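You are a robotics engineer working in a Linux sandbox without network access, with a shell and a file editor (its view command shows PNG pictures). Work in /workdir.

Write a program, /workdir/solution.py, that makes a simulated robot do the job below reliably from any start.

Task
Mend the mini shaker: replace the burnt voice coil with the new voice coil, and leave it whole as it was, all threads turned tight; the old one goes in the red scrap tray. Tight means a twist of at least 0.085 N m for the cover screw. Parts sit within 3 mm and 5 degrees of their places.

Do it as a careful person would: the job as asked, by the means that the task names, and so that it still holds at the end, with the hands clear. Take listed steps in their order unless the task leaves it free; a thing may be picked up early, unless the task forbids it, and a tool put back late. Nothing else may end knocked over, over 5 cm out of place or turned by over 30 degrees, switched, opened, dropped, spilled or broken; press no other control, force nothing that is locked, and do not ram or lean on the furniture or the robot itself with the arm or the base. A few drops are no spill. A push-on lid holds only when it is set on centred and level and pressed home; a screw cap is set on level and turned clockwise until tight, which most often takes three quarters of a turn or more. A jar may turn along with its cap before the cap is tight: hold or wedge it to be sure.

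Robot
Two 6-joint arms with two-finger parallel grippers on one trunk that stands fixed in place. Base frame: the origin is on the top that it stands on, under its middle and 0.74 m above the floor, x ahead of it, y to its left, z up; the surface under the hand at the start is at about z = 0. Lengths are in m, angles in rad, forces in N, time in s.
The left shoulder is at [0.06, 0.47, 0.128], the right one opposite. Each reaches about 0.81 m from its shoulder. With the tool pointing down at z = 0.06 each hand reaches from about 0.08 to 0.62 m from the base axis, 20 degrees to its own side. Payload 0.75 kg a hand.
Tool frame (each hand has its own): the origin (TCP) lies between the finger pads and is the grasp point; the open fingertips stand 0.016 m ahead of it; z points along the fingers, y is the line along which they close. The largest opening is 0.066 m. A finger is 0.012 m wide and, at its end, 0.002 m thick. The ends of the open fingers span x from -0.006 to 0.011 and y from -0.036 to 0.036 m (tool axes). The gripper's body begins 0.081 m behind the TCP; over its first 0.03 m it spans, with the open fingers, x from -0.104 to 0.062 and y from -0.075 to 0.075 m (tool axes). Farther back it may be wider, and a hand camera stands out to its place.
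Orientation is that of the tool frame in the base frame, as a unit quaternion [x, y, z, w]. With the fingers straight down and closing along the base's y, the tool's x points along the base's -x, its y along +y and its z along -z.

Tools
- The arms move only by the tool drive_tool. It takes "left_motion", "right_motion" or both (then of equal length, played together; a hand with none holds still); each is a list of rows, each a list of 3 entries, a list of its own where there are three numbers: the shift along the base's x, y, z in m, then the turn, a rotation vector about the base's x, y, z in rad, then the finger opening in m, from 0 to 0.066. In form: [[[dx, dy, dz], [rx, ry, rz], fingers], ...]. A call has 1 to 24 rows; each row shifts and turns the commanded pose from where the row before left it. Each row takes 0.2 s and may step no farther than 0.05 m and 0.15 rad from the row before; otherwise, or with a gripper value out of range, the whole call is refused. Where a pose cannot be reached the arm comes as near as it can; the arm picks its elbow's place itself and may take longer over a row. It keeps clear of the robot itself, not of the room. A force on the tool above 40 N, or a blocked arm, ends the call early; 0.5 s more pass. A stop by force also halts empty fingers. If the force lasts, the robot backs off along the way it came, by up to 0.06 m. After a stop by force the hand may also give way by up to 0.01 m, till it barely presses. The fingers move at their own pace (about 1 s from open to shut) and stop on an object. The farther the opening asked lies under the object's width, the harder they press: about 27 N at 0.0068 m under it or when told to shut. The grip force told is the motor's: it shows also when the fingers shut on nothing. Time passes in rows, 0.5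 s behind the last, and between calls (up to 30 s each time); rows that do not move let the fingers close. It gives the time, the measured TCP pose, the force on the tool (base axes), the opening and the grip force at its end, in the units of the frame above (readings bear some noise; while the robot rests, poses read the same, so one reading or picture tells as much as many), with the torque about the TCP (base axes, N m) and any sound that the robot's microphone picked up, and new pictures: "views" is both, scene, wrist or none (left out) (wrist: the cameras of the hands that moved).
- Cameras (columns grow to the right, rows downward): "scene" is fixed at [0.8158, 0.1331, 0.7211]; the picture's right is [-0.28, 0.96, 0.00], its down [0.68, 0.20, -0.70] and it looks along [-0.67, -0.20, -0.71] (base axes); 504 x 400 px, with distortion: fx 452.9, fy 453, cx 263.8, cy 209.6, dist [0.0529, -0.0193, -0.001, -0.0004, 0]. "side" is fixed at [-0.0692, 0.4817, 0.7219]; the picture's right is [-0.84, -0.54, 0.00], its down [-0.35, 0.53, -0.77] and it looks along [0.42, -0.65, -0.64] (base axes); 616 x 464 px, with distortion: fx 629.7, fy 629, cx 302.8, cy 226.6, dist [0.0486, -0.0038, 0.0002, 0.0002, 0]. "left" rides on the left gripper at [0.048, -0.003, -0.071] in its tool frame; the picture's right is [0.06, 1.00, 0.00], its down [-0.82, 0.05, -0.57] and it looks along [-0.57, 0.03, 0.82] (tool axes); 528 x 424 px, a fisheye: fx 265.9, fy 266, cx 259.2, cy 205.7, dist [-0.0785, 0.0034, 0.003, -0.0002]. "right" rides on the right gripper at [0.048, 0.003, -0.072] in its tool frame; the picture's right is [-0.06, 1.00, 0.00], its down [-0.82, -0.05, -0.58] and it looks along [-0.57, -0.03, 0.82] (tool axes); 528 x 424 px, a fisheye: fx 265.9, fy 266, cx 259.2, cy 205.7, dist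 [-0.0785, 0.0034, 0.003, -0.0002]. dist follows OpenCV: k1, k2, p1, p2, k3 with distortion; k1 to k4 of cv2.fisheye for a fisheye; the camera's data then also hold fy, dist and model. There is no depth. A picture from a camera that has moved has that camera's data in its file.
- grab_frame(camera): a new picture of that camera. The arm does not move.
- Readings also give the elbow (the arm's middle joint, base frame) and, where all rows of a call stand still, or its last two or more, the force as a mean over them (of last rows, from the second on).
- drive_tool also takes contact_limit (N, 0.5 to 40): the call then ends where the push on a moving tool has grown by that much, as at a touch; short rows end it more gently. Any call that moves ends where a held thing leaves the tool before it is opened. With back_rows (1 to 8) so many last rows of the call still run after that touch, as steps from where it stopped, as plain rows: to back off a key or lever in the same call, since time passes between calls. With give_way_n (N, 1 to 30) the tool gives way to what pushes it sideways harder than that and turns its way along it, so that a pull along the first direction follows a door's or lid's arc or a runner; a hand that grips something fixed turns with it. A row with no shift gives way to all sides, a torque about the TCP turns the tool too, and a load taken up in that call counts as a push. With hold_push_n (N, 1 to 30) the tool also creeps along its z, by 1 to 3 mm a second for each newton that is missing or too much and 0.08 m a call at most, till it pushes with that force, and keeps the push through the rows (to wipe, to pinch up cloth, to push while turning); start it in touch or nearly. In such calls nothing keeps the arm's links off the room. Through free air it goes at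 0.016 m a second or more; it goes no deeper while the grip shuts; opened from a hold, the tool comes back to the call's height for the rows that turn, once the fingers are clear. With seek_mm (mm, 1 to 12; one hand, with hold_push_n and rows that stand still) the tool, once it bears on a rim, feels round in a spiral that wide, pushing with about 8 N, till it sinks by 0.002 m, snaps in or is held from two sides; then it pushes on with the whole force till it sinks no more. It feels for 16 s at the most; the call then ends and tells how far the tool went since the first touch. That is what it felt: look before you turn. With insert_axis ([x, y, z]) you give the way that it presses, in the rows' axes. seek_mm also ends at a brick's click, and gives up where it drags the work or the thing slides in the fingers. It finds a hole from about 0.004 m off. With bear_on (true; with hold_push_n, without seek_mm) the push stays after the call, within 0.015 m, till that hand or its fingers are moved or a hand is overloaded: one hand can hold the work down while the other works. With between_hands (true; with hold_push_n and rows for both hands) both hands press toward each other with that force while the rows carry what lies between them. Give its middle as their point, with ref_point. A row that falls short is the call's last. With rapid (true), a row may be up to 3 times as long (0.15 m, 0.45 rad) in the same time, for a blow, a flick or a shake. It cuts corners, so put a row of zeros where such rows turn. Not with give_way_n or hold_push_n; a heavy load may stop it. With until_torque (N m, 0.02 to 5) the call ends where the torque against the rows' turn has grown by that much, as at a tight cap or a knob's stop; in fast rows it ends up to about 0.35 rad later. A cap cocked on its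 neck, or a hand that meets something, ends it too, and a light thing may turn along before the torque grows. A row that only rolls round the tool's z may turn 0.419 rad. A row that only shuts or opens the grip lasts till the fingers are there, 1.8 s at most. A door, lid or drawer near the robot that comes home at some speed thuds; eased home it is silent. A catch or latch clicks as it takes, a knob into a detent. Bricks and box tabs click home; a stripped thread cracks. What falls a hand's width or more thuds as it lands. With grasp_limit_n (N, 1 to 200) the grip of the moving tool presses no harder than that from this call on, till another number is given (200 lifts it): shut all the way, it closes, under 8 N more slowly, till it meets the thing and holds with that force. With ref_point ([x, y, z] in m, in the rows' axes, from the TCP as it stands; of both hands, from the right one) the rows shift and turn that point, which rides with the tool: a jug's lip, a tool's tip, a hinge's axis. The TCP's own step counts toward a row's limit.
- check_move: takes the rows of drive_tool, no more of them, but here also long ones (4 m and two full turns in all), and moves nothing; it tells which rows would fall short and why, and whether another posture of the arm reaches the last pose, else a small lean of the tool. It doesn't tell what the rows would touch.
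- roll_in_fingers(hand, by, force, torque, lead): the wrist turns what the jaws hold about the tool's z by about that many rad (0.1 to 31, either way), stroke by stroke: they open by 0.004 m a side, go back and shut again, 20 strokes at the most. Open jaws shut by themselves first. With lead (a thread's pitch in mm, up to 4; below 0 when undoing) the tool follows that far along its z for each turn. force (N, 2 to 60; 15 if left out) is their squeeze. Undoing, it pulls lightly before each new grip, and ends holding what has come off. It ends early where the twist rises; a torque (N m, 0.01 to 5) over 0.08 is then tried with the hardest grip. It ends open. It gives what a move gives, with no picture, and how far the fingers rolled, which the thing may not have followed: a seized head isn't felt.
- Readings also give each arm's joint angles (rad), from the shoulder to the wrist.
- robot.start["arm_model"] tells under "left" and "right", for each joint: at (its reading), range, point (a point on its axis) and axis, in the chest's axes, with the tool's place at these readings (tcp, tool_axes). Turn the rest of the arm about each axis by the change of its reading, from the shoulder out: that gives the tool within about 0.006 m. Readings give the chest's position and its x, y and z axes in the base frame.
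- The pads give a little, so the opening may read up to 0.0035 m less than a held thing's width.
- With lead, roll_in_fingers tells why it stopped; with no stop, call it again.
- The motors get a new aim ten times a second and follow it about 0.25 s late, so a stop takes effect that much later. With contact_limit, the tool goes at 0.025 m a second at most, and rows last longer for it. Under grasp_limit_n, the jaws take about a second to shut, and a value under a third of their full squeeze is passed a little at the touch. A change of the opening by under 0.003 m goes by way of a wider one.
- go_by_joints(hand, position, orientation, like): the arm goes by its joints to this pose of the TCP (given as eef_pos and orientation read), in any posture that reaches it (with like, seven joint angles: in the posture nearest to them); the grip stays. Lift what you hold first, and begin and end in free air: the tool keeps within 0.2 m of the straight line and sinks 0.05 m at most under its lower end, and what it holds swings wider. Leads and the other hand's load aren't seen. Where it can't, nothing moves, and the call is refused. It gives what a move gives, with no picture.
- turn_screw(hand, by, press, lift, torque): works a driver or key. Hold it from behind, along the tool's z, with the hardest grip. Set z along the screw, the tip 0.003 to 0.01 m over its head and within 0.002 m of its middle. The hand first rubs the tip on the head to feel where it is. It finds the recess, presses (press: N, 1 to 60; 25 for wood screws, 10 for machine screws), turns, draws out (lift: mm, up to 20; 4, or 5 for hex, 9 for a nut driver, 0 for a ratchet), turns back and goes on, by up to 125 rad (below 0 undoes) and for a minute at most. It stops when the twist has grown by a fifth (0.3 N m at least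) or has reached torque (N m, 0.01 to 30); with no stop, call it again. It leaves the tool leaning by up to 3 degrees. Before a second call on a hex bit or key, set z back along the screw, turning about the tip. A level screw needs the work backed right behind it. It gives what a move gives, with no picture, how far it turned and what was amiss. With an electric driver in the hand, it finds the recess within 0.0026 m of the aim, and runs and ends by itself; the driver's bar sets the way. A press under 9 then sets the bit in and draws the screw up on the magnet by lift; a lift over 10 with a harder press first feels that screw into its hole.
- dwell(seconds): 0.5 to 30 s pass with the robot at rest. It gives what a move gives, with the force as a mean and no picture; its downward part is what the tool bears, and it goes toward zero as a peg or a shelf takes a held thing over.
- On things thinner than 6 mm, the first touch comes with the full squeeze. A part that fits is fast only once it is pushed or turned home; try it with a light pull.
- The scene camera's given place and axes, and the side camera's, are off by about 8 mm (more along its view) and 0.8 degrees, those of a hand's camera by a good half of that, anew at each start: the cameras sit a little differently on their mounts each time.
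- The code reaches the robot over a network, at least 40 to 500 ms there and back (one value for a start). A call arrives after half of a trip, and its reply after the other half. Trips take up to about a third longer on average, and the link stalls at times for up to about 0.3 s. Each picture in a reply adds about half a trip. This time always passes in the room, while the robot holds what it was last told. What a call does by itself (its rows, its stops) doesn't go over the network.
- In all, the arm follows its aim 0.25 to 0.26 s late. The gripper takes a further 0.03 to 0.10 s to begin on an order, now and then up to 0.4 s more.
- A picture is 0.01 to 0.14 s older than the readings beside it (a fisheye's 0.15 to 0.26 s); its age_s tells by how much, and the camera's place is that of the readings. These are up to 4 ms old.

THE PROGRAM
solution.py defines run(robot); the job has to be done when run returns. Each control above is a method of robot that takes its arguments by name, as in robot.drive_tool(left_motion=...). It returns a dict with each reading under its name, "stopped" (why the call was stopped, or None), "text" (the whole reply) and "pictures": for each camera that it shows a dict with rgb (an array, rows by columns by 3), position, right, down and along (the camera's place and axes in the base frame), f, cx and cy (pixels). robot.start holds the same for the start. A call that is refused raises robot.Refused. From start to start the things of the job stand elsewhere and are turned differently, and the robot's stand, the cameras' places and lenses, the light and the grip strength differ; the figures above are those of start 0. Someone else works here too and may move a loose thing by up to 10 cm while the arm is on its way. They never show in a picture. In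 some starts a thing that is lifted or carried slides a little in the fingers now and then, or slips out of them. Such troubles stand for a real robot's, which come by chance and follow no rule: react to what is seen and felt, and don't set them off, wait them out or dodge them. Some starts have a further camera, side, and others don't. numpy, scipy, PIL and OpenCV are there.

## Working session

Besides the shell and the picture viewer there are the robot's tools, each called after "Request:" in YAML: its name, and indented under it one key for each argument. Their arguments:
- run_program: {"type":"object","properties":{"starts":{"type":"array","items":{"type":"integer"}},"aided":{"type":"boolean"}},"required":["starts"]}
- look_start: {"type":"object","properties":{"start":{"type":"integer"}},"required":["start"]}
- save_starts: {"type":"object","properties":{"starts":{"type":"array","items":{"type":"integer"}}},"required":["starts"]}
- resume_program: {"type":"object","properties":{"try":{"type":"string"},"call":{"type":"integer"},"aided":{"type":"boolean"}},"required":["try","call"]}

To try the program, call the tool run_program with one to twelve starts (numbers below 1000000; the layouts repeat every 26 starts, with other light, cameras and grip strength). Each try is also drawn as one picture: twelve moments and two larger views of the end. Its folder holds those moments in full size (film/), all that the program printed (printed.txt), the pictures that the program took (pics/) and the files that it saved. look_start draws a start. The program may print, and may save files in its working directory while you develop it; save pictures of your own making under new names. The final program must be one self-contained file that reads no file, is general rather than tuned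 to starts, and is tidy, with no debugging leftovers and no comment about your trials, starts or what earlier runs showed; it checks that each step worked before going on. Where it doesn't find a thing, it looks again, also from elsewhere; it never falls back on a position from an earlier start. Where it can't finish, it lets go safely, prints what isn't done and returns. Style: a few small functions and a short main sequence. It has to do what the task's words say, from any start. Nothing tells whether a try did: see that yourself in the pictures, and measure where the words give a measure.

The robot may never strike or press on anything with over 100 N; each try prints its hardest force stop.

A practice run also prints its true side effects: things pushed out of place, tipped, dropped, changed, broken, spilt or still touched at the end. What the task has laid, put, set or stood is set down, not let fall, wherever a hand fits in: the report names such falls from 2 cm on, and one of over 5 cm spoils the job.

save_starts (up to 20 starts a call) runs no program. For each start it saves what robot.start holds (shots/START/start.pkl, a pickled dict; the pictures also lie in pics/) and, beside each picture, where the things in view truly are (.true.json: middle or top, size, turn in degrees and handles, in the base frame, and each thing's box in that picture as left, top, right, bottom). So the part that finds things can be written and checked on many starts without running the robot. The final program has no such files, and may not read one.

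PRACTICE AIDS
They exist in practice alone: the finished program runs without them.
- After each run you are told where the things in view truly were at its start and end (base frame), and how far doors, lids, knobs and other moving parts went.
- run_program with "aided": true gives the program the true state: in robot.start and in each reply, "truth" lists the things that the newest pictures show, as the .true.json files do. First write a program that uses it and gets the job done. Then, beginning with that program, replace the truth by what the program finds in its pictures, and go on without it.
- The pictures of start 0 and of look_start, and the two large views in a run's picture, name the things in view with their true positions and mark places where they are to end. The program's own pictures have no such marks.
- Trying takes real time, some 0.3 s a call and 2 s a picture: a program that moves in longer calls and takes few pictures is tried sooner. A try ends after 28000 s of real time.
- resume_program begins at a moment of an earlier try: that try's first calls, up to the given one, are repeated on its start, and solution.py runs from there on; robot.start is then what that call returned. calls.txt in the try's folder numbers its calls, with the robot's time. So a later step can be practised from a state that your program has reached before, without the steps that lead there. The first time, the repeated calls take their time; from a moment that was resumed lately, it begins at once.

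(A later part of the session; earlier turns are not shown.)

```bash
cd /workdir && cat src/kin.py src/hand.py
```

```text
import cv2
import numpy as np
from scipy import ndimage
from scipy.optimize import least_squares
from scipy.spatial import ConvexHull
from scipy.spatial.transform import Rotation

# ---------------------------------------------------------------- rigid motions

UP = np.array([0.0, 0.0, 1.0])


def rot(vector):
    return Rotation.from_rotvec(vector).as_matrix()


def rotvec(matrix):
    return Rotation.from_matrix(matrix[:3, :3]).as_rotvec()


def pose(position=(0, 0, 0), turn=np.eye(3)):
    frame = np.eye(4)
    frame[:3, :3], frame[:3, 3] = turn, position
    return frame


def inv(frame):
    return pose(-frame[:3, :3].T @ frame[:3, 3], frame[:3, :3].T)


def apply(frame, points):
    return np.asarray(points, float) @ frame[:3, :3].T + frame[:3, 3]


def nudge(frame, step):
    """The frame shifted by step[:3] and turned about its origin by step[3:], in the outer axes."""
    return pose(frame[:3, 3] + step[:3], rot(step[3:]) @ frame[:3, :3])


def gap(target, frame):
    """The step that nudges frame onto target."""
    return np.r_[target[:3, 3] - frame[:3, 3], rotvec(target[:3, :3] @ frame[:3, :3].T)]


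def raised(frame, height):
    return pose(UP * height) @ frame


def turned(frame, pivot, turn):
    """The frame turned about a point by a rotation vector."""
    return pose(pivot, rot(turn)) @ pose(-np.asarray(pivot)) @ frame


def upright(position, yaw=0.0):
    return pose(position, rot(UP * yaw))


def hanging(position, yaw=0.0, pitch=0.0):
    """A tool pose with the fingers down; pitch swings the fingertips away from the camera's side."""
    return pose(position, rot(UP * yaw) @ rot([0, np.pi - pitch, 0]))


def yaw_of(frame):
    return np.arctan2(-frame[0, 1], frame[1, 1])


def wrap(angle, period=2 * np.pi):
    return (angle + period / 2) % period - period / 2


def unit(vector):
    return vector / np.maximum(np.linalg.norm(vector, axis=-1, keepdims=True), 1e-12)


class Chain:
    """The kinematics of one arm, from the robot's own description of it."""

    def __init__(self, start, side):
        model = start["arm_model"][side]
        chest = pose(start["chest position"])
        self.used = [i for i, (low, high) in enumerate(model["range"]) if high > low]
        self.zero = np.array(model["at"])[self.used]
        self.limits = np.array(model["range"])[self.used]
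        self.points = apply(chest, np.array(model["point"])[self.used])
        self.axes = unit(np.array(model["axis"])[self.used])
        self.tool = chest @ pose(model["tcp"], Rotation.from_matrix(np.array(model["tool_axes"]).T).as_matrix())
        self.shoulder, self.handed = self.points[1], np.sign(self.axes[5] @ self.tool[:3, 2])

    def links(self, q):
        """The tool's pose, and each joint's point and axis."""
        frame, points, axes = np.eye(4), [], []
        for point, axis, turn in zip(self.points, self.axes, rot(self.axes * (q - self.zero)[:, None])):
            points.append(apply(frame, point))
            axes.append(frame[:3, :3] @ axis)
            frame = frame @ pose(point - turn @ point, turn)
        return frame @ self.tool, np.array(points), np.array(axes)

    def forward(self, q):
        return self.links(q)[0]

    def jacobian(self, q):
        tool, points, axes = self.links(q)
        return tool, np.vstack([np.cross(axes, tool[:3, 3] - points).T, axes.T])

    def inverse(self, target, seed):
        """The joint angles near seed that reach target, the joints' limits aside; or None."""
        q = np.array(seed, float)
        for _ in range(40):
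            tool, jacobian = self.jacobian(q)
            error = gap(target, tool)
            if np.abs(error).max() < 2e-6:
                return q
            step = np.linalg.solve(jacobian.T @ jacobian + 1e-6 * np.eye(6), jacobian.T @ error)
            q += step * min(1.0, 0.4 / np.abs(step).max())
        return None


# ---------------------------------------------------------------- one hand

WIDE = 0.066
FIRM, STRETCH = 0.565, 0.602  # how far the wrist is taken from the shoulder for fine work, and at most
FINGER = np.array([[.03, .05, -.028], [.01718, .0212, -.0285], [.00853, .00033, .01647], [-.00131, -.00008, .01544],
                   [-.02719, .00722, -.05456]])  # a shut finger's outline as the camera sees it, in the tool frame
GIRTH = np.array([[-.0165, -.002, .009, .003], [.028, -.018, .018, .022], [.055, -.028, .03, .05], [.058, -.028, .07, .075],
                  [.079, -.028, .07, .075], [.081, -.104, .07, .075]])  # behind the TCP: least x, most x, a finger's thickness
PAD = np.array([0.003, 0.0, 0.009])  # the point between the pads that is put on a thing
TIPS = np.array([0.0033, 0.0, 0.016])
SHOULDER, ROLL = np.eye(6)[[1, 5]]
PLAY = np.array([0.001, 0.0115, 0.006, 0.0, 0.0, 0.0])  # half the joints' dead bands


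class Trouble(Exception):
    pass


class Hand:
    """An arm with its camera. Poses are true ones: the readings, corrected by what the camera has seen."""

    def __init__(self, robot, side):
        self.robot, self.side = robot, side
        self.chain = Chain(robot.start, side)
        self.offsets, self.fix = np.zeros(6), np.eye(4)
        self.wrist = apply(inv(self.chain.tool), self.chain.points[4])
        self.sag, self.play, self.grip = np.zeros(6), PLAY, WIDE
        self.read(robot.start)
        self.command = self.chain.forward(self.q)
        self.mount = self.told_mount = inv(self.command) @ View(robot.start["pictures"][side]).told
        self.mounts = []  # what each picture says of the mount, until the hand is calibrated

    def read(self, reply):
        self.width = reply[self.side + "_gripper_width"]
        self.q = np.array(reply[self.side + "_joint angles"])[self.chain.used]
        tool, jacobian = self.chain.jacobian(self.q)
        self.twist = -tool[:3, 2] @ reply[self.side + "_wrist_torque"]  # against a clockwise turn
        miss = np.array(reply[self.side + "_eef_pos"]) - tool[:3, 3]
        self.q += jacobian[:3].T @ np.linalg.solve(jacobian[:3] @ jacobian[:3].T + 0.1 * np.eye(3), miss)
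        return reply

    @property
    def at(self):
        return self.fix @ self.chain.forward(self.q + self.offsets)

    @property
    def slack(self):
        """How far each joint's command is ahead of the joint, its sag aside."""
        return self.chain.inverse(self.command, self.q) - self.q - self.sag

    def heading(self, point):
        return np.arctan2(*(np.asarray(point) - self.chain.shoulder)[1::-1])

    def outward(self, point):
        """The axis about which the fingers swing away from the shoulder there."""
        return rot(UP * self.heading(point)) @ [0, -1, 0]

    def distance(self, point):
        return np.hypot(*(np.asarray(point) - self.chain.shoulder)[:2])

    def joints_for(self, target, seed=None, stretch=STRETCH):
        """The joint readings at which the tool is truly at target, or None if it can't get there."""
        target = inv(self.fix) @ target
        if np.linalg.norm(apply(target, self.wrist) - self.chain.shoulder) > stretch:
            return None
        if seed is None:
            seed = np.array([self.heading(target[:3, 3]) * self.chain.axes[0, 2], 0.3, 1.1, 0.0, 1.6, 0.0])
        q = self.chain.inverse(target, seed + self.offsets)
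        if q is None:
            return None
        q = wrap(q - self.offsets)
        return q if (q > self.chain.limits[:, 0] + 0.04).all() and (q < self.chain.limits[:, 1] - 0.04).all() else None

    def reaches(self, *targets, stretch=STRETCH):
        return all(self.joints_for(target, stretch=stretch) is not None for target in targets)

    def leaning(self, target, pivot=None, stretch=STRETCH):
        """Target, leant outward about pivot as little as the arm needs to get there; None if that is too much."""
        pivot = target[:3, 3] if pivot is None else pivot
        leant = (turned(target, pivot, self.outward(pivot) * lean) for lean in np.arange(0, 0.8, 0.025))
        return next((frame for frame in leant if self.reaches(raised(frame, 0.004), frame, stretch=stretch)), None)

    def jump(self, q):
        """Goes by the joints, which also makes the commanded pose a known one."""
        target = self.chain.forward(q)
        self.read(self.robot.go_by_joints(hand=self.side, position=target[:3, 3].tolist(), like=np.insert(q, 2, 0.0).tolist(),
                                          orientation=Rotation.from_matrix(target[:3, :3]).as_quat().tolist()))
        self.command = target

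    def drive(self, steps, grip=None, **options):
        self.grip = self.grip if grip is None else grip
        rows = [[step[:3].tolist(), step[3:].tolist(), float(self.grip)] for step in steps]
        reply = self.read(self.robot.drive_tool(**{self.side + "_motion": rows}, **options))
        if reply["stopped"] or "out of reach" in reply["text"]:
            self.command = self.chain.forward(self.q + self.sag)
            raise Trouble(f"the {self.side} hand was {reply['stopped'] or 'at the end of its reach'}")
        for step in steps:
            self.command = nudge(self.command, step)

    def send(self, aims, grip=None, **options):
        """Commands the joints along aims."""
        frames = [self.command] + [self.chain.forward(q + self.sag) for q in aims]
        self.drive([gap(after, before) for before, after in zip(frames, frames[1:])], grip, **options)

    def roll(self, angle, **options):
        """Rolls the tool round the middle of the fingertips, which the wrist keeps in its place."""
        aims, count = [self.q + self.slack], int(np.ceil(abs(angle) / 0.41))
        place = apply(self.chain.forward(aims[0]), TIPS)
        for _ in range(count):
            q = aims[-1] + ROLL * self.chain.handed * angle / count
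            tool, points, axes = self.chain.links(q)
            tips = apply(tool, TIPS)
            q[3:5] += np.linalg.lstsq(np.cross(axes, tips - points)[3:5].T, place - tips, rcond=None)[0]
            aims.append(q)
        self.send(aims[1:], rapid=True, **options)

    def open_to(self, grip):
        self.drive([np.zeros(6)], grip)
        return self.width

    def move(self, target, stride=0.03, grip=None, free=True, wiggle=True):
        """A straight move, with each joint's dead band taken up first. Through free air, it learns the joints' sag."""
        goal = None if target is None else self.joints_for(target)
        if goal is None:
            raise Trouble(f"a place is out of the {self.side} hand's reach")
        begin, roll = self.at, ROLL * (goal - self.q)
        whole = gap(self.fix @ self.chain.forward(goal - roll + self.offsets), begin)
        count = int(1 + max(np.linalg.norm(whole[:3]) / stride, (np.linalg.norm(whole[3:]) + abs(roll[5])) / 0.11))
        path, aims, slack = [self.q], [], self.slack
        for k in range(1, count + 1):
            q = self.joints_for(nudge(begin, whole * k / count), path[-1] - roll * (k - 1) / count)
            path.append(path[-1] + (goal - path[-1]) / (count + 1 - k) if q is None else q + roll * k / count)
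            change = path[-1] - path[-2]
            slack = np.where(np.abs(change) > 0.0006 / count, np.sign(change) * self.play, np.clip(slack, -self.play, self.play))
            aims += [path[0] + slack] * (k == 1) + [path[-1] + slack]
        aims += [aims[-1] + 0.03 * ROLL, aims[-1]] * wiggle
        for first in range(0, len(aims), 24):
            self.send(aims[first:first + 24], grip)
        if free:
            self.learn(self.q - path[0], slack)

    def learn(self, change, slack):
        """Puts the dead bands right after a move: a long one shifts them, a short one only the edge that it met."""
        moved = (np.sign(change) == np.sign(slack)) & (np.abs(change) > 0.003)
        side = np.sign(np.where(moved, slack, self.slack))
        error = self.slack - np.where(moved, slack, np.clip(self.slack, -self.play, self.play))
        if np.abs(change[1:3]).max() > 0.1:
            self.sag = self.sag + error
        else:
            self.sag, self.play = self.sag + error / 2, np.clip(self.play + side * error / 2, 0, 2 * PLAY)

    def relax(self, grip=None):
        self.send([self.q], grip)

    def trim(self, target):
        """Takes out a small sideways miss with the wrist alone, whose joints have next to no dead band."""
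        weight = np.array([1, 1, 0.1, 0.02, 0.02, 0.02])
        jacobian = self.chain.jacobian(self.q + self.offsets)[1][:, 3:] * weight[:, None]
        aim = self.q + np.r_[0, 0, 0, np.linalg.lstsq(jacobian, gap(target, self.at) * weight, rcond=None)[0]]
        self.send([aim, aim + 0.03 * ROLL, aim])
        self.sag[3:] += self.slack[3:]

    def settle(self, target, aside=0.0004, height=0.001, tries=7):
        for _ in range(tries):
            miss = gap(target, self.at)
            if abs(miss[2]) > height or np.hypot(*miss[:2]) > 0.003 or np.linalg.norm(miss[3:]) > 0.02:
                self.move(target, 0.01)
            elif np.hypot(*miss[:2]) > aside or np.abs(self.slack).max() > 0.005:
                self.trim(target)
            else:
                break

    def arched(self, target, height):
        """Target, raised by the shoulder joint alone."""
        point = target[:3, 3]
        return turned(target, self.chain.shoulder, self.outward(point) * height / self.distance(point))

    def lower(self, target, give=0.0035):
        """Sinks towards target in short steps, till it trails by give or is well past.

        The first steps are made by the shoulder joint alone, which keeps the line best.
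        """
        left = lambda: self.at[2, 3] - target[2, 3]
        begin, lever = self.q, self.chain.jacobian(self.q)[1][2, 1]
        top = height = left()
        while height > -0.003 and left() - height < give:
            height = min(height, left()) - 0.002
            if top - left() < 0.006:
                aim = begin + SHOULDER * ((height - top) / lever - np.sign(lever) * self.play)
                self.send([aim, aim + 0.03 * ROLL, aim])
            else:
                self.move(raised(target, height), free=False)

    def fingers(self, opening=None):
        """The two fingers' outlines in the tool frame."""
        half = FINGER + [0, (self.width if opening is None else opening) / 2, 0]
        return [half * [1, sign, 1] for sign in (-1, 1)]

    def look(self):
        view = View(self.robot.grab_frame(camera=self.side)["pictures"][self.side])
        self.q = self.chain.inverse(view.told @ inv(self.told_mount), self.q)
        if self.mounts is not None:
            self.mounts.append(self.find_mount(view))
            self.mount = max(self.mounts, key=lambda found: found[1])[0]
        return self.mask(view)

    def mask(self, view):
        """Gives the picture its true pose, and marks what the fingers hide."""
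        view.frame = self.at @ self.mount
        cover = np.zeros(view.hidden.shape, np.uint8)
        for finger, edge in zip(self.fingers(), (-99, 999)):
            line = np.vstack([np.linspace(a, b, 8) for a, b in zip(finger, finger[1:])])
            line = view.pixels(apply(inv(self.mount), line))
            corners = np.vstack([line, [line[-1, 0], 999], [edge, 999], [edge, line[0, 1]]])
            cv2.fillPoly(cover, [np.round(corners).astype(np.int32)], 1)
        view.hidden |= ndimage.binary_dilation(cover, iterations=2)
        return view

    def find_mount(self, view):
        """Where the camera truly sits on the hand, from the open fingers' edges; and the share of them found."""
        runs = [(1, 0.15, 0.92, 14), (2, 0.18, 0.82, 10), (3, 0.04, 0.7, 18)]
        points, along = [], []
        for finger, sign in zip(self.fingers(), (-1, 1)):
            for k, begin, end, count in runs:
                points.append(finger[k] + np.linspace(begin, end, count)[:, None] * (finger[k + 1] - finger[k]))
                along.append(np.tile(sign * unit(finger[k + 1] - finger[k]), (count, 1)))
        points, along, step = np.vstack(points), np.vstack(along), np.zeros(6)
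        seen = lambda step, points: view.pixels(apply(inv(nudge(self.told_mount, step)), points))
        for reach in (32, 20, 12, 6, 3, 2):
            pixels = seen(step, points)
            normals = unit(seen(step, points + 1e-4 * along) - pixels)[:, ::-1] * [1, -1]
            offset, strength = find_edges(view, pixels, normals, np.full((len(points), 3), -0.4), reach)
            misfit = lambda step: np.r_[(((seen(step, points) - pixels) * normals).sum(1) - offset) * (strength > 0.4),
                                        step / np.repeat([0.004, 0.005], 3) * 0.15]
            result = least_squares(misfit, step, loss="cauchy", f_scale=max(0.4, reach / 5), x_scale=1e-3)
            step = result.x
        return nudge(self.told_mount, step), np.mean((strength > 0.4) & (np.abs(result.fun[:-6]) < 0.7))

    def calibrate(self, sightings, anchor):
        """Finds the joints' offsets from sightings (joint readings, pose in the camera's axes) of one level thing.

        With an anchor, the hand's poses are then reckoned so that the thing stands there. Gives the thing's pose.
        """
        middle, sightings = pose(UP * 0.06), [(q, self.mount @ seen) for q, seen in sightings]
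        spot = lambda values: upright([values[6], values[7], 0], values[8])

        def misfit(values):
            misses = [gap(self.chain.forward(q + values[:6]) @ seen @ middle, spot(values) @ middle) for q, seen in sightings]
            return np.r_[(misses / np.repeat([0.0007, 0.006], 3)).ravel(), values[:6] / 0.03]

        first = self.chain.forward(sightings[0][0]) @ sightings[0][1]
        values = least_squares(misfit, np.r_[self.offsets, first[:2, 3], yaw_of(first)], loss="soft_l1", x_scale=0.01).x
        self.offsets = values[:6]
        self.fix = np.eye(4) if anchor is None else anchor @ inv(spot(values))
        return self.fix @ spot(values)
```

```bash
cd /workdir && cat src/vis.py src/models.py
```

```text
# ---------------------------------------------------------------- pictures

MAT = (0.55, 0.65, 0.55)  # every picture is scaled so that the bench mat has this colour
CONTRAST = np.array([[0.4, 0.4, 0.4], [-1.2, 2.4, -1.2], [0.8, 0.0, -0.8]])  # brightness, greenness, warmth


def mat_colour(rgb):
    lit = rgb[rgb[..., 1] > 0.2]
    green = lit[:, 1] / np.maximum(lit[:, ::2].max(1), 0.05)
    return np.median(lit[np.abs(green - np.percentile(green, 85)) < 0.04], axis=0)


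class View:
    """One picture of a hand's fisheye camera; frame is the camera's pose in the base frame."""

    def __init__(self, picture):
        raw = np.asarray(picture["rgb"])[:, :, :3].astype(np.float32) / 255
        self.rgb = raw * (MAT / mat_colour(cv2.blur(raw, (5, 5))[::3, ::3])).astype(np.float32)
        self.glare = (raw[..., 1] > 0.97) & (raw.min(2) > 0.8)
        axes = np.array([picture["right"], picture["down"], picture["along"]], float).T
        self.frame = self.told = pose(picture["position"], Rotation.from_matrix(axes).as_matrix())
        self.focal = np.array([picture["f"], picture.get("fy", picture["f"])])
        self.centre = np.array([picture["cx"], picture["cy"]])
        self.dist = np.array(picture.get("dist", np.zeros(4)), float)
        rows, columns = np.indices(self.glare.shape)
        self.hidden = np.hypot(columns - self.centre[0], rows - self.centre[1]) > 0.97 * self.focal[0]

    def bend(self, angle):
        return angle * (1 + sum(k * angle ** (2 * i + 2) for i, k in enumerate(self.dist)))

    def pixels(self, points):
        """Where points given in the camera's own axes show."""
        aside = np.maximum(np.hypot(points[..., 0], points[..., 1]), 1e-9)
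        radius = self.bend(np.minimum(np.arctan2(aside, points[..., 2]), 1.6))
        return points[..., :2] * (radius / aside)[..., None] * self.focal + self.centre

    def project(self, points):
        return self.pixels(apply(inv(self.frame), points))

    def rays(self, pixels):
        """The directions of pixels in the camera's own axes."""
        flat = (np.asarray(pixels, float) - self.centre) / self.focal
        radius = np.maximum(np.linalg.norm(flat, axis=-1), 1e-9)
        table = np.linspace(0, 1.6, 800)
        angle = np.interp(radius, self.bend(table), table)
        return np.concatenate([flat * (np.sin(angle) / radius)[..., None], np.cos(angle)[..., None]], -1)

    def on_level(self, pixels, height):
        """Where the rays of pixels meet the level plane at that height."""
        rays = self.rays(pixels) @ self.frame[:3, :3].T
        reach = (height - self.frame[2, 3]) / np.minimum(rays[..., 2], -0.02)
        return self.frame[:3, 3] + rays * reach[..., None]

    def sample(self, pixels, image=None):
        image = self.rgb if image is None else image
        flat = np.asarray(pixels, np.float32).reshape(-1, 2)
        planes = image.reshape(image.shape[:2] + (-1,))
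        values = [ndimage.map_coordinates(planes[..., i], flat[:, ::-1].T, order=1, mode="nearest")
                  for i in range(planes.shape[2])]
        return np.stack(values, -1).reshape(np.shape(pixels)[:-1] + image.shape[2:])

    def shows(self, pixels):
        column, row = np.moveaxis(np.round(pixels).astype(int), -1, 0)
        height, width = self.hidden.shape
        inside = (column > 0) & (column < width - 1) & (row > 0) & (row < height - 1)
        return inside & ~self.hidden[row.clip(0, height - 1), column.clip(0, width - 1)]


# ---------------------------------------------------------------- models and their fit to a picture


class Drum:
    """An upright cylinder of a model, with a bore if it is a ring; tones are (top, side, bore's wall)."""

    def __init__(self, x, y, radius, low, high, tones, bore=0.0):
        self.middle, self.radius, self.bore = np.array([x, y]), radius, bore
        self.low, self.high, self.tones = low, high, tones

    def span(self, eye, rays, radius):
        """Where rays enter and leave the endless cylinder of that radius."""
        start = eye[:2] - self.middle
        a = np.maximum((rays[:, :2] ** 2).sum(1), 1e-12)
        b = rays[:, :2] @ start
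        square = b * b - a * (start @ start - radius ** 2)
        root = np.sqrt(np.maximum(square, 0))
        return np.where(square > 0, (-b - root) / a, np.inf), np.where(square > 0, (-b + root) / a, -np.inf)

    def hit(self, eye, rays):
        """The distance along each ray, and which of the tones it meets."""
        levels = (np.array([[self.low], [self.high]]) - eye[2]) / np.where(rays[:, 2] == 0, 1e-9, rays[:, 2])
        enter, leave = self.span(eye, rays, self.radius)
        face = (enter > levels.min(0)).astype(int)
        enter, leave = np.maximum(enter, levels.min(0)), np.minimum(leave, levels.max(0))
        if self.bore:
            hole_in, hole_out = self.span(eye, rays, self.bore)
            through = (enter > hole_in) & (enter < hole_out)
            enter, face = np.where(through, hole_out, enter), np.where(through, 2, face)
        return np.where((enter < leave) & (enter > 0), enter, np.inf), face

    def edges(self, eye, spacing):
        """Points on the rims and outlines, and the direction of the edge at each."""
        points, along = [], []
        for radius in filter(None, (self.radius, self.bore)):
            angles = np.linspace(0, 2 * np.pi, int(np.clip(2 * np.pi * radius / spacing, 16, 100)), endpoint=False)
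            out = np.c_[np.cos(angles), np.sin(angles), 0 * angles]
            for height in (self.low, self.high):
                points.append(np.r_[self.middle, height] + radius * out)
                along.append(np.cross(UP, out))
        towards = eye[:2] - self.middle
        count = int((self.high - self.low) / spacing)
        if count and np.hypot(*towards) > 1.1 * self.radius:
            for sign in (-1, 1):
                angle = np.arctan2(towards[1], towards[0]) + sign * np.arccos(self.radius / np.hypot(*towards))
                foot = self.middle + self.radius * np.array([np.cos(angle), np.sin(angle)])
                points.append(np.c_[np.tile(foot, (count, 1)), np.linspace(self.low, self.high, count + 2)[1:-1]])
                along.append(np.tile(UP, (count, 1)))
        return np.vstack(points), np.vstack(along)


class Backdrop(Drum):
    """A drum that only lends its tone to the ground round a model."""

    def edges(self, eye, spacing):
        return np.zeros((2, 0, 3))


class Slab:
    """An upright box of a model; tones are (top, side)."""

    def __init__(self, x, y, half_x, half_y, low, high, tones, yaw=0.0):
        self.corners = np.array([[x - half_x, y - half_y, low], [x + half_x, y + half_y, high]])
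        self.tones, self.turn = tones, rot(UP * yaw)

    def hit(self, eye, rays):
        rays = rays @ self.turn
        walls = (self.corners[:, None] - eye @ self.turn) / np.where(rays == 0, 1e-9, rays)
        enter, leave = walls.min(0).max(1), walls.max(0).min(1)
        return np.where((enter < leave) & (enter > 0), enter, np.inf), (walls.min(0).argmax(1) < 2).astype(int)

    def edges(self, eye, spacing):
        points, along = [], []
        for axis in (0, 1):
            ends = self.corners[:, axis]
            run = np.linspace(*ends, int((ends[1] - ends[0]) / spacing / 2) + 2)[1:-1]
            for across in self.corners[:, 1 - axis]:
                for height in self.corners[:, 2]:
                    line = np.full((len(run), 3), height)
                    line[:, axis], line[:, 1 - axis] = run, across
                    points.append(line)
                    along.append(np.tile(np.eye(3)[axis], (len(run), 1)))
        return np.vstack(points) @ self.turn.T, np.vstack(along) @ self.turn.T


class Bar:
    """A box of a model with rounded edges, all of one tone."""

    def __init__(self, height, halves, radius, tone):
        self.middle, self.core, self.radius, self.tones = UP * height, np.array(halves) - radius, radius, (tone,)
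        ball = unit(np.random.default_rng(0).normal(size=(1500, 3)))
        self.skin = self.middle + self.core * np.sign(ball) + radius * ball

    def hit(self, eye, rays):
        near = self.middle
        for _ in range(20):
            reach = ((near - eye) * rays).sum(1)
            passing = eye + rays * reach[:, None]
            near = np.clip(passing, self.middle - self.core, self.middle + self.core)
        inside = self.radius ** 2 - ((passing - near) ** 2).sum(1)
        return np.where((inside > 0) & (reach > 0), reach - np.sqrt(np.abs(inside)), np.inf), np.zeros(len(rays), int)

    def edges(self, eye, spacing):
        seen = Rotation.align_vectors([UP], [self.middle - eye])[0].apply(self.skin - eye)
        loop = self.skin[ConvexHull(seen[:, :2] / seen[:, 2:]).vertices]
        loop = np.vstack([loop, loop[0]])
        run = np.r_[0, np.cumsum(np.linalg.norm(np.diff(loop, axis=0), axis=1))]
        stops = np.linspace(0, run[-1], 80, endpoint=False)
        along = lambda ahead: np.array([np.interp(stops + ahead, run, column) for column in loop.T]).T
        return along(0), unit(along(0.0004) - along(-0.0004))


def trace(scene, rays):
    """For rays from the camera into a scene of (solids, pose in the camera's axes): the depth, tone and owner met."""
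    depth, owner = np.full(len(rays), np.inf), np.full(len(rays), -1)
    tone = np.tile(MAT, (len(rays), 1))
    for index, (solids, frame) in enumerate(scene):
        eye, local = inv(frame)[:3, 3], rays @ frame[:3, :3]
        for solid in solids:
            reach, face = solid.hit(eye, local)
            nearer = reach < depth
            depth[nearer], owner[nearer] = reach[nearer], index
            tone[nearer] = np.array(solid.tones, float)[face[nearer]]
    return depth, tone, owner


def outline(view, solids, frame, others, spacing=0.002):
    """The model's edges that should show: their points, pixels, normals in the picture and change of tone."""
    parts = [solid.edges(inv(frame)[:3, 3], spacing) for solid in solids]
    points, along = (np.vstack(column) for column in zip(*parts))
    seen = apply(frame, points)
    pixels = view.pixels(seen)
    normals = unit(view.pixels(apply(frame, points + 1e-4 * along)) - pixels)[:, ::-1] * [1, -1]
    scene = [(solids, frame)] + list(others)
    depth = trace(scene, unit(seen))[0]
    keep = (depth > np.linalg.norm(seen, axis=1) - 0.0008) & view.shows(pixels + 3 * normals) & view.shows(pixels - 3 * normals)
    index = np.flatnonzero(keep)
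    probes = pixels[index] + np.array([-2.2, -0.3, 0.3, 2.2])[:, None, None] * normals[index]
    tones = trace(scene, view.rays(probes.reshape(-1, 2)))[1].reshape(4, -1, 3)
    near, across, far = np.linalg.norm(np.diff(tones, axis=0) @ CONTRAST.T, axis=2)
    good = (near + far < 0.25 * across) & (across > 0.2)
    return points[index[good]], pixels[index[good]], normals[index[good]], (tones[2] - tones[1])[good]


def find_edges(view, pixels, normals, change, reach):
    """How far along its normal each edge truly lies, and its strength as a share of the expected one."""
    steps = np.arange(-reach - 2, reach + 2.01, 0.5)
    where = pixels[:, None] + steps[None, :, None] * normals[:, None]
    change = change @ CONTRAST.T
    profile = np.einsum("nsc,nc->ns", view.sample(where) @ CONTRAST.T, change / (change ** 2).sum(1, keepdims=True))
    slope = ndimage.gaussian_filter1d(profile, 1.4, axis=1, order=1, mode="nearest") * 7
    slope[~view.shows(where)] = 0
    peak = 4 + (np.minimum(slope, 0.9 + 0.1 * slope) * np.exp(-0.35 * (steps / reach) ** 2))[:, 4:-4].argmax(1)
    rows = np.arange(len(peak))
    for _ in range(2):
        peak = np.clip(peak + slope[rows[:, None], peak[:, None] + [-1, 0, 1]].argmax(1) - 1, 1, len(steps) - 2)
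    before, at, after = (slope[rows, peak + k] for k in (-1, 0, 1))
    shift = np.clip(0.5 * (before - after) / np.minimum(before - 2 * at + after, -1e-9), -1, 1)
    return steps[peak] + 0.5 * shift, at


def fit_pose(view, solids, frame, spread, centre, riders, others):
    """Fits a model, whose pose in the camera's axes is about frame, to the picture's edges.

    spread tells how far the pose may be off, along and about the axes of centre, a frame within the model.
    The riders move with it and the others stand still; both may hide parts of it. Gives the pose and the share of the expected edges that were found there.
    """
    step = np.zeros(6)
    placed = lambda step: frame @ centre @ pose(step[:3], rot(step[3:])) @ inv(centre)
    prior = np.diag(1 / np.square(spread))
    widest = np.clip(2 * max(spread[:3]) * view.focal[0] / np.linalg.norm((frame @ centre)[:3, 3]), 4, 16)
    for reach in np.r_[np.geomspace(widest, 2, 3 + int(widest > 8)), 2]:
        scene = others + [(shape, placed(step) @ local) for shape, local in riders]
        points, pixels, normals, change = outline(view, solids, placed(step), scene)
        if len(points) < 12:
            return frame, 0.0
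        offset, strength = find_edges(view, pixels, normals, change, reach)
        misfit = lambda step: ((view.pixels(apply(placed(step), points)) - pixels) * normals).sum(1) - offset
        slopes = np.array([(misfit(step + 1e-6 * axis) + offset) / 1e-6 for axis in np.eye(6)]).T
        slopes = np.c_[slopes, -change.mean(1)]
        begin, bloom = step.copy(), 0.0
        for width in np.array([3, 2, 1.4, 1, 1]) * max(0.4, reach / 6):
            residual = slopes @ np.r_[step - begin, bloom] - offset
            weight = (strength > 0.25) / (1 + (residual / width) ** 2) / (2 * width) ** 2
            normal = slopes.T @ (slopes * weight[:, None]) + np.diag(np.r_[np.diag(prior), 1 / 0.3 ** 2])
            pull = slopes.T @ (weight * residual) + np.r_[prior @ step, (bloom - 0.3) / 0.3 ** 2]
            update = np.linalg.solve(normal, pull)
            step, bloom = step - update[:6], bloom - update[6]
    return placed(step), np.mean((strength > 0.25) & (np.abs(residual) < 0.8))


# ---------------------------------------------------------------- the things of the job

WHITE, PALE, BLACK, VOID = (.85, .85, .85), (.45, .5, .45), (.19, .18, .19), (.05, .05, .05)
SLATE, NAVY, STEEL, GREY = (.3, .36, .43), (.11, .16, .18), (.78, .76, .74), (.48, .5, .5)
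BRASS, DULL_BRASS, COPPER, DULL_COPPER = (.8, .63, .23), (.47, .34, .08), (.86, .58, .24), (.42, .22, .05)
BURNT, SOOT, RED = (.2, .15, .13), (.1, .08, .06), (.62, .26, .22)
ORANGE, DULL_ORANGE, WOOD, DULL_WOOD = (.75, .38, .15), (.5, .22, .07), (.88, .8, .58), (.6, .52, .33)
FOUND, SURE = 0.6, 0.7  # the share of a thing's edges that must show where it is expected, and anywhere else
SCREW_X, DOWEL_Y, HEAD_TOP, KEY_TIP, SIDES = 0.044, 0.041, 0.0805, 0.008, (1, -1)

# The shaker's parts are modelled where they sit in it: z from the bench up, x along the line of the screws.
BODY = [Slab(0, 0, 0.0601, 0.0601, 0, 0.0083, (BLACK, BLACK)),
        Drum(0, 0, 0.036, 0.008, 0.062, (SLATE, NAVY, VOID), 0.018),
        Drum(0, 0, 0.0362, 0.062, 0.067, (STEEL, NAVY, SOOT), 0.0307),
        Drum(0, 0, 0.0181, 0.008, 0.043, (VOID, VOID)), Drum(0, 0, 0.0108, 0.043, 0.058, (STEEL, VOID))]
BODY += [Drum(s * SCREW_X, 0, 0.0085, 0.008, 0.067, (SLATE, NAVY, VOID), 0.003) for s in SIDES]
BODY += [Drum(s * SCREW_X, 0, 0.0031, 0.008, 0.06, (VOID, VOID)) for s in SIDES]
BODY += [Drum(0, s * DOWEL_Y, 0.007, 0.047, 0.067, (SLATE, NAVY)) for s in SIDES]
COVER = [Drum(0, 0, 0.0361, 0.067, 0.075, (WHITE, PALE, BLACK), 0.0113),
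         Drum(0, 0, 0.018, 0.075, 0.091, (WHITE, WHITE, BLACK), 0.0113)]
COVER += [Drum(s * SCREW_X, 0, 0.00925, 0.067, 0.075, (WHITE, PALE)) for s in SIDES]
COVER += [Drum(0, s * DOWEL_Y, 0.0071, 0.067, 0.073, (WHITE, PALE)) for s in SIDES]
SCREW = [Drum(0, 0, 0.0048, 0.075, HEAD_TOP, (VOID, VOID)), Drum(0, 0, 0.003, 0.06, 0.075, (VOID, VOID))]
RING = [Drum(0, 0, 0.0291, 0.062, 0.0668, (BRASS, DULL_BRASS, DULL_BRASS), 0.0239),
        Drum(0, 0, 0.0101, 0.062, 0.0823, (BRASS, DULL_BRASS, SOOT), 0.0067)]
RING += [Slab(0.017, 0, 0.0075, 0.003, 0.062, 0.0665, (BRASS, DULL_BRASS), k * np.pi / 3) for k in range(6)]
TRAY = [Slab(0, 0, 0.069, 0.054, 0, 0.004, (RED, RED))]
TRAY += [Slab(s * 0.0675, 0, 0.0025, 0.055, 0, 0.03, (RED, RED)) for s in SIDES]
TRAY += [Slab(0, s * 0.0525, 0.07, 0.0025, 0, 0.03, (RED, RED)) for s in SIDES]
KEY = [Bar(0.1008, (0.036, 0.008, 0.0092), 0.0056, ORANGE), Drum(0, 0, 0.0069, 0.073, 0.097, (ORANGE, DULL_ORANGE)),
       Drum(0, 0, 0.0027, KEY_TIP, 0.09, (VOID, VOID))]
HOLDER = [Drum(0, 0, 0.012, 0.008, 0.04, (WOOD, DULL_WOOD, SOOT), 0.0034), Drum(0, 0, 0.0035, 0.008, 0.02, (SOOT, SOOT)),
          Backdrop(0, 0, 0.035, 0, 0.008, (GREY, GREY))]


def coil_shape(light, dull, stem):
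    return [Drum(0, 0, 0.0162, 0.0455, 0.058, (light, dull)), Drum(0, 0, 0.0145, 0.043, 0.0625, (light, light)),
            Drum(0, 0, 0.0059, 0.0625, 0.103, (light, stem))]


def warm(least, most):
    """A test for the strong colours between two hues, where 0 is red and 1 is yellow."""
    def test(rgb):
        red, green, blue = np.moveaxis(rgb, -1, 0)
        hue = (green - blue) / np.maximum(red - blue, 1e-3)
        return (hue > least) & (hue < most) & (red - blue > 0.25 * (red + blue + 0.1))
    return test


def dark(rgb):
    return (rgb.max(-1) < 0.45) & (rgb[..., 0] < rgb[..., 1] + 0.1)


def white(rgb):
    return (rgb.min(-1) > 0.62) & (rgb[..., 1] < 1.07 * np.maximum(rgb[..., 0], rgb[..., 2]))


class Placed:
    """A frame that rides on its carrier: a hand, a thing, or (None) the bench."""

    def __init__(self, local=None, carrier=None):
        self.local, self.carrier = local, carrier

    @property
    def at(self):
        if self.local is None or self.carrier is None:
            return self.local
        return None if self.carrier.at is None else self.carrier.at @ self.local

    def on(self, carrier):
        """Its frame within that of the carrier, if it rides on that; else None."""
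        if self is carrier:
            return np.eye(4)
        if self.carrier is carrier:
            return self.local
        below = self.carrier.on(carrier) if isinstance(self.carrier, Placed) else None
        return None if below is None else below @ self.local

    def set(self, frame, carrier=None):
        local = frame if carrier is None else inv(carrier.at) @ frame
        self.local, self.carrier = pose(local[:3, 3], rot(rotvec(local))), carrier


class Thing(Placed):
    """foot and top are heights in its model; it looks the same after a turn by period (0: after any turn).

    The fingers take it at the height pinch, where it is width wide. It meets its seat at gate above its place there.
    """

    def __init__(self, name, solids, colour, foot, top, period=0.0, pinch=0.0, width=0.0, gate=0.0):
        super().__init__()
        self.name, self.solids, self.fallen, self.colour, self.period = name, solids, solids, colour, period
        self.foot, self.top, self.middle = foot, top, (foot + top) / 2
        self.pinch, self.width, self.opening, self.gate = pinch, width, width + 0.018, gate
        self.skin = np.vstack([solid.edges(UP, 0.004)[0] for solid in solids])
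        self.radius = np.hypot(*self.skin[:, :2].T).max()
        self.stances = [upright(-UP * foot, yaw) for yaw in np.arange(0, period - 0.01, np.pi / 12)] or [pose(-UP * foot)]

    def point(self, height=None):
        """The point of its axis at that height, or its middle."""
        return apply(self.at, UP * (self.middle if height is None else height))

    @property
    def tilt(self):
        return np.arccos(np.clip(self.at[2, 2], -1, 1))


def voice_coil(name, light, dull, colour):
    coil = Thing(name, coil_shape(light, dull, dull), colour, 0.043, 0.103, pinch=0.085, width=0.0107, gate=0.0165)
    coil.fallen = coil_shape(light, dull, light)
    lying = pose(UP * 0.0123, rot([0, 1.795, 0])) @ pose(-UP * 0.0735)
    coil.stances += [upright((0, 0, 0), yaw) @ lying for yaw in np.arange(24) * np.pi / 12]
    return coil


def patches(view, colour):
    """The convex outlines of the picture's patches of a colour, singly and in close groups."""
    mask, hulls = colour(cv2.blur(view.rgb, (3, 3))) & ~view.hidden, {}
    for spread in (1, 7):
        labels = ndimage.label(ndimage.binary_dilation(mask, iterations=spread))[0] * mask
        for label, pixels in ndimage.value_indices(labels, ignore_value=0).items():
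            hull = cv2.convexHull(np.float32(pixels[::-1]).T.copy())
            if cv2.contourArea(hull) > 60:
                hulls[hull.tobytes()] = hull
    return hulls.values()


def guesses(view, thing):
    """Poses in which the thing, standing on the bench, would just cover a patch of its colour; the best first."""
    skin = np.vstack([solid.edges(UP, 0.006)[0] for solid in thing.solids if thing.colour(np.array(solid.tones[0]))])
    found = []

    def middle(hull):
        moments = cv2.moments(hull)
        return view.on_level(np.array([moments["m10"], moments["m01"]]) / max(moments["m00"], 1), skin[:, 2].mean() - thing.foot)

    for patch in patches(view, thing.colour):
        for stance in thing.stances:
            frame = pose(middle(patch) * [1, 1, 0]) @ stance
            for _ in range(3):
                drawn = cv2.convexHull(np.float32(view.project(apply(frame, skin))))
                frame = pose(middle(patch) - middle(drawn)) @ frame
            common = cv2.intersectConvexConvex(patch, drawn)[0]
            found.append((common / (cv2.contourArea(patch) + cv2.contourArea(drawn) - common), frame))
    return [frame for overlap, frame in sorted(found, key=lambda entry: -entry[0]) if overlap > 0.55]
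```

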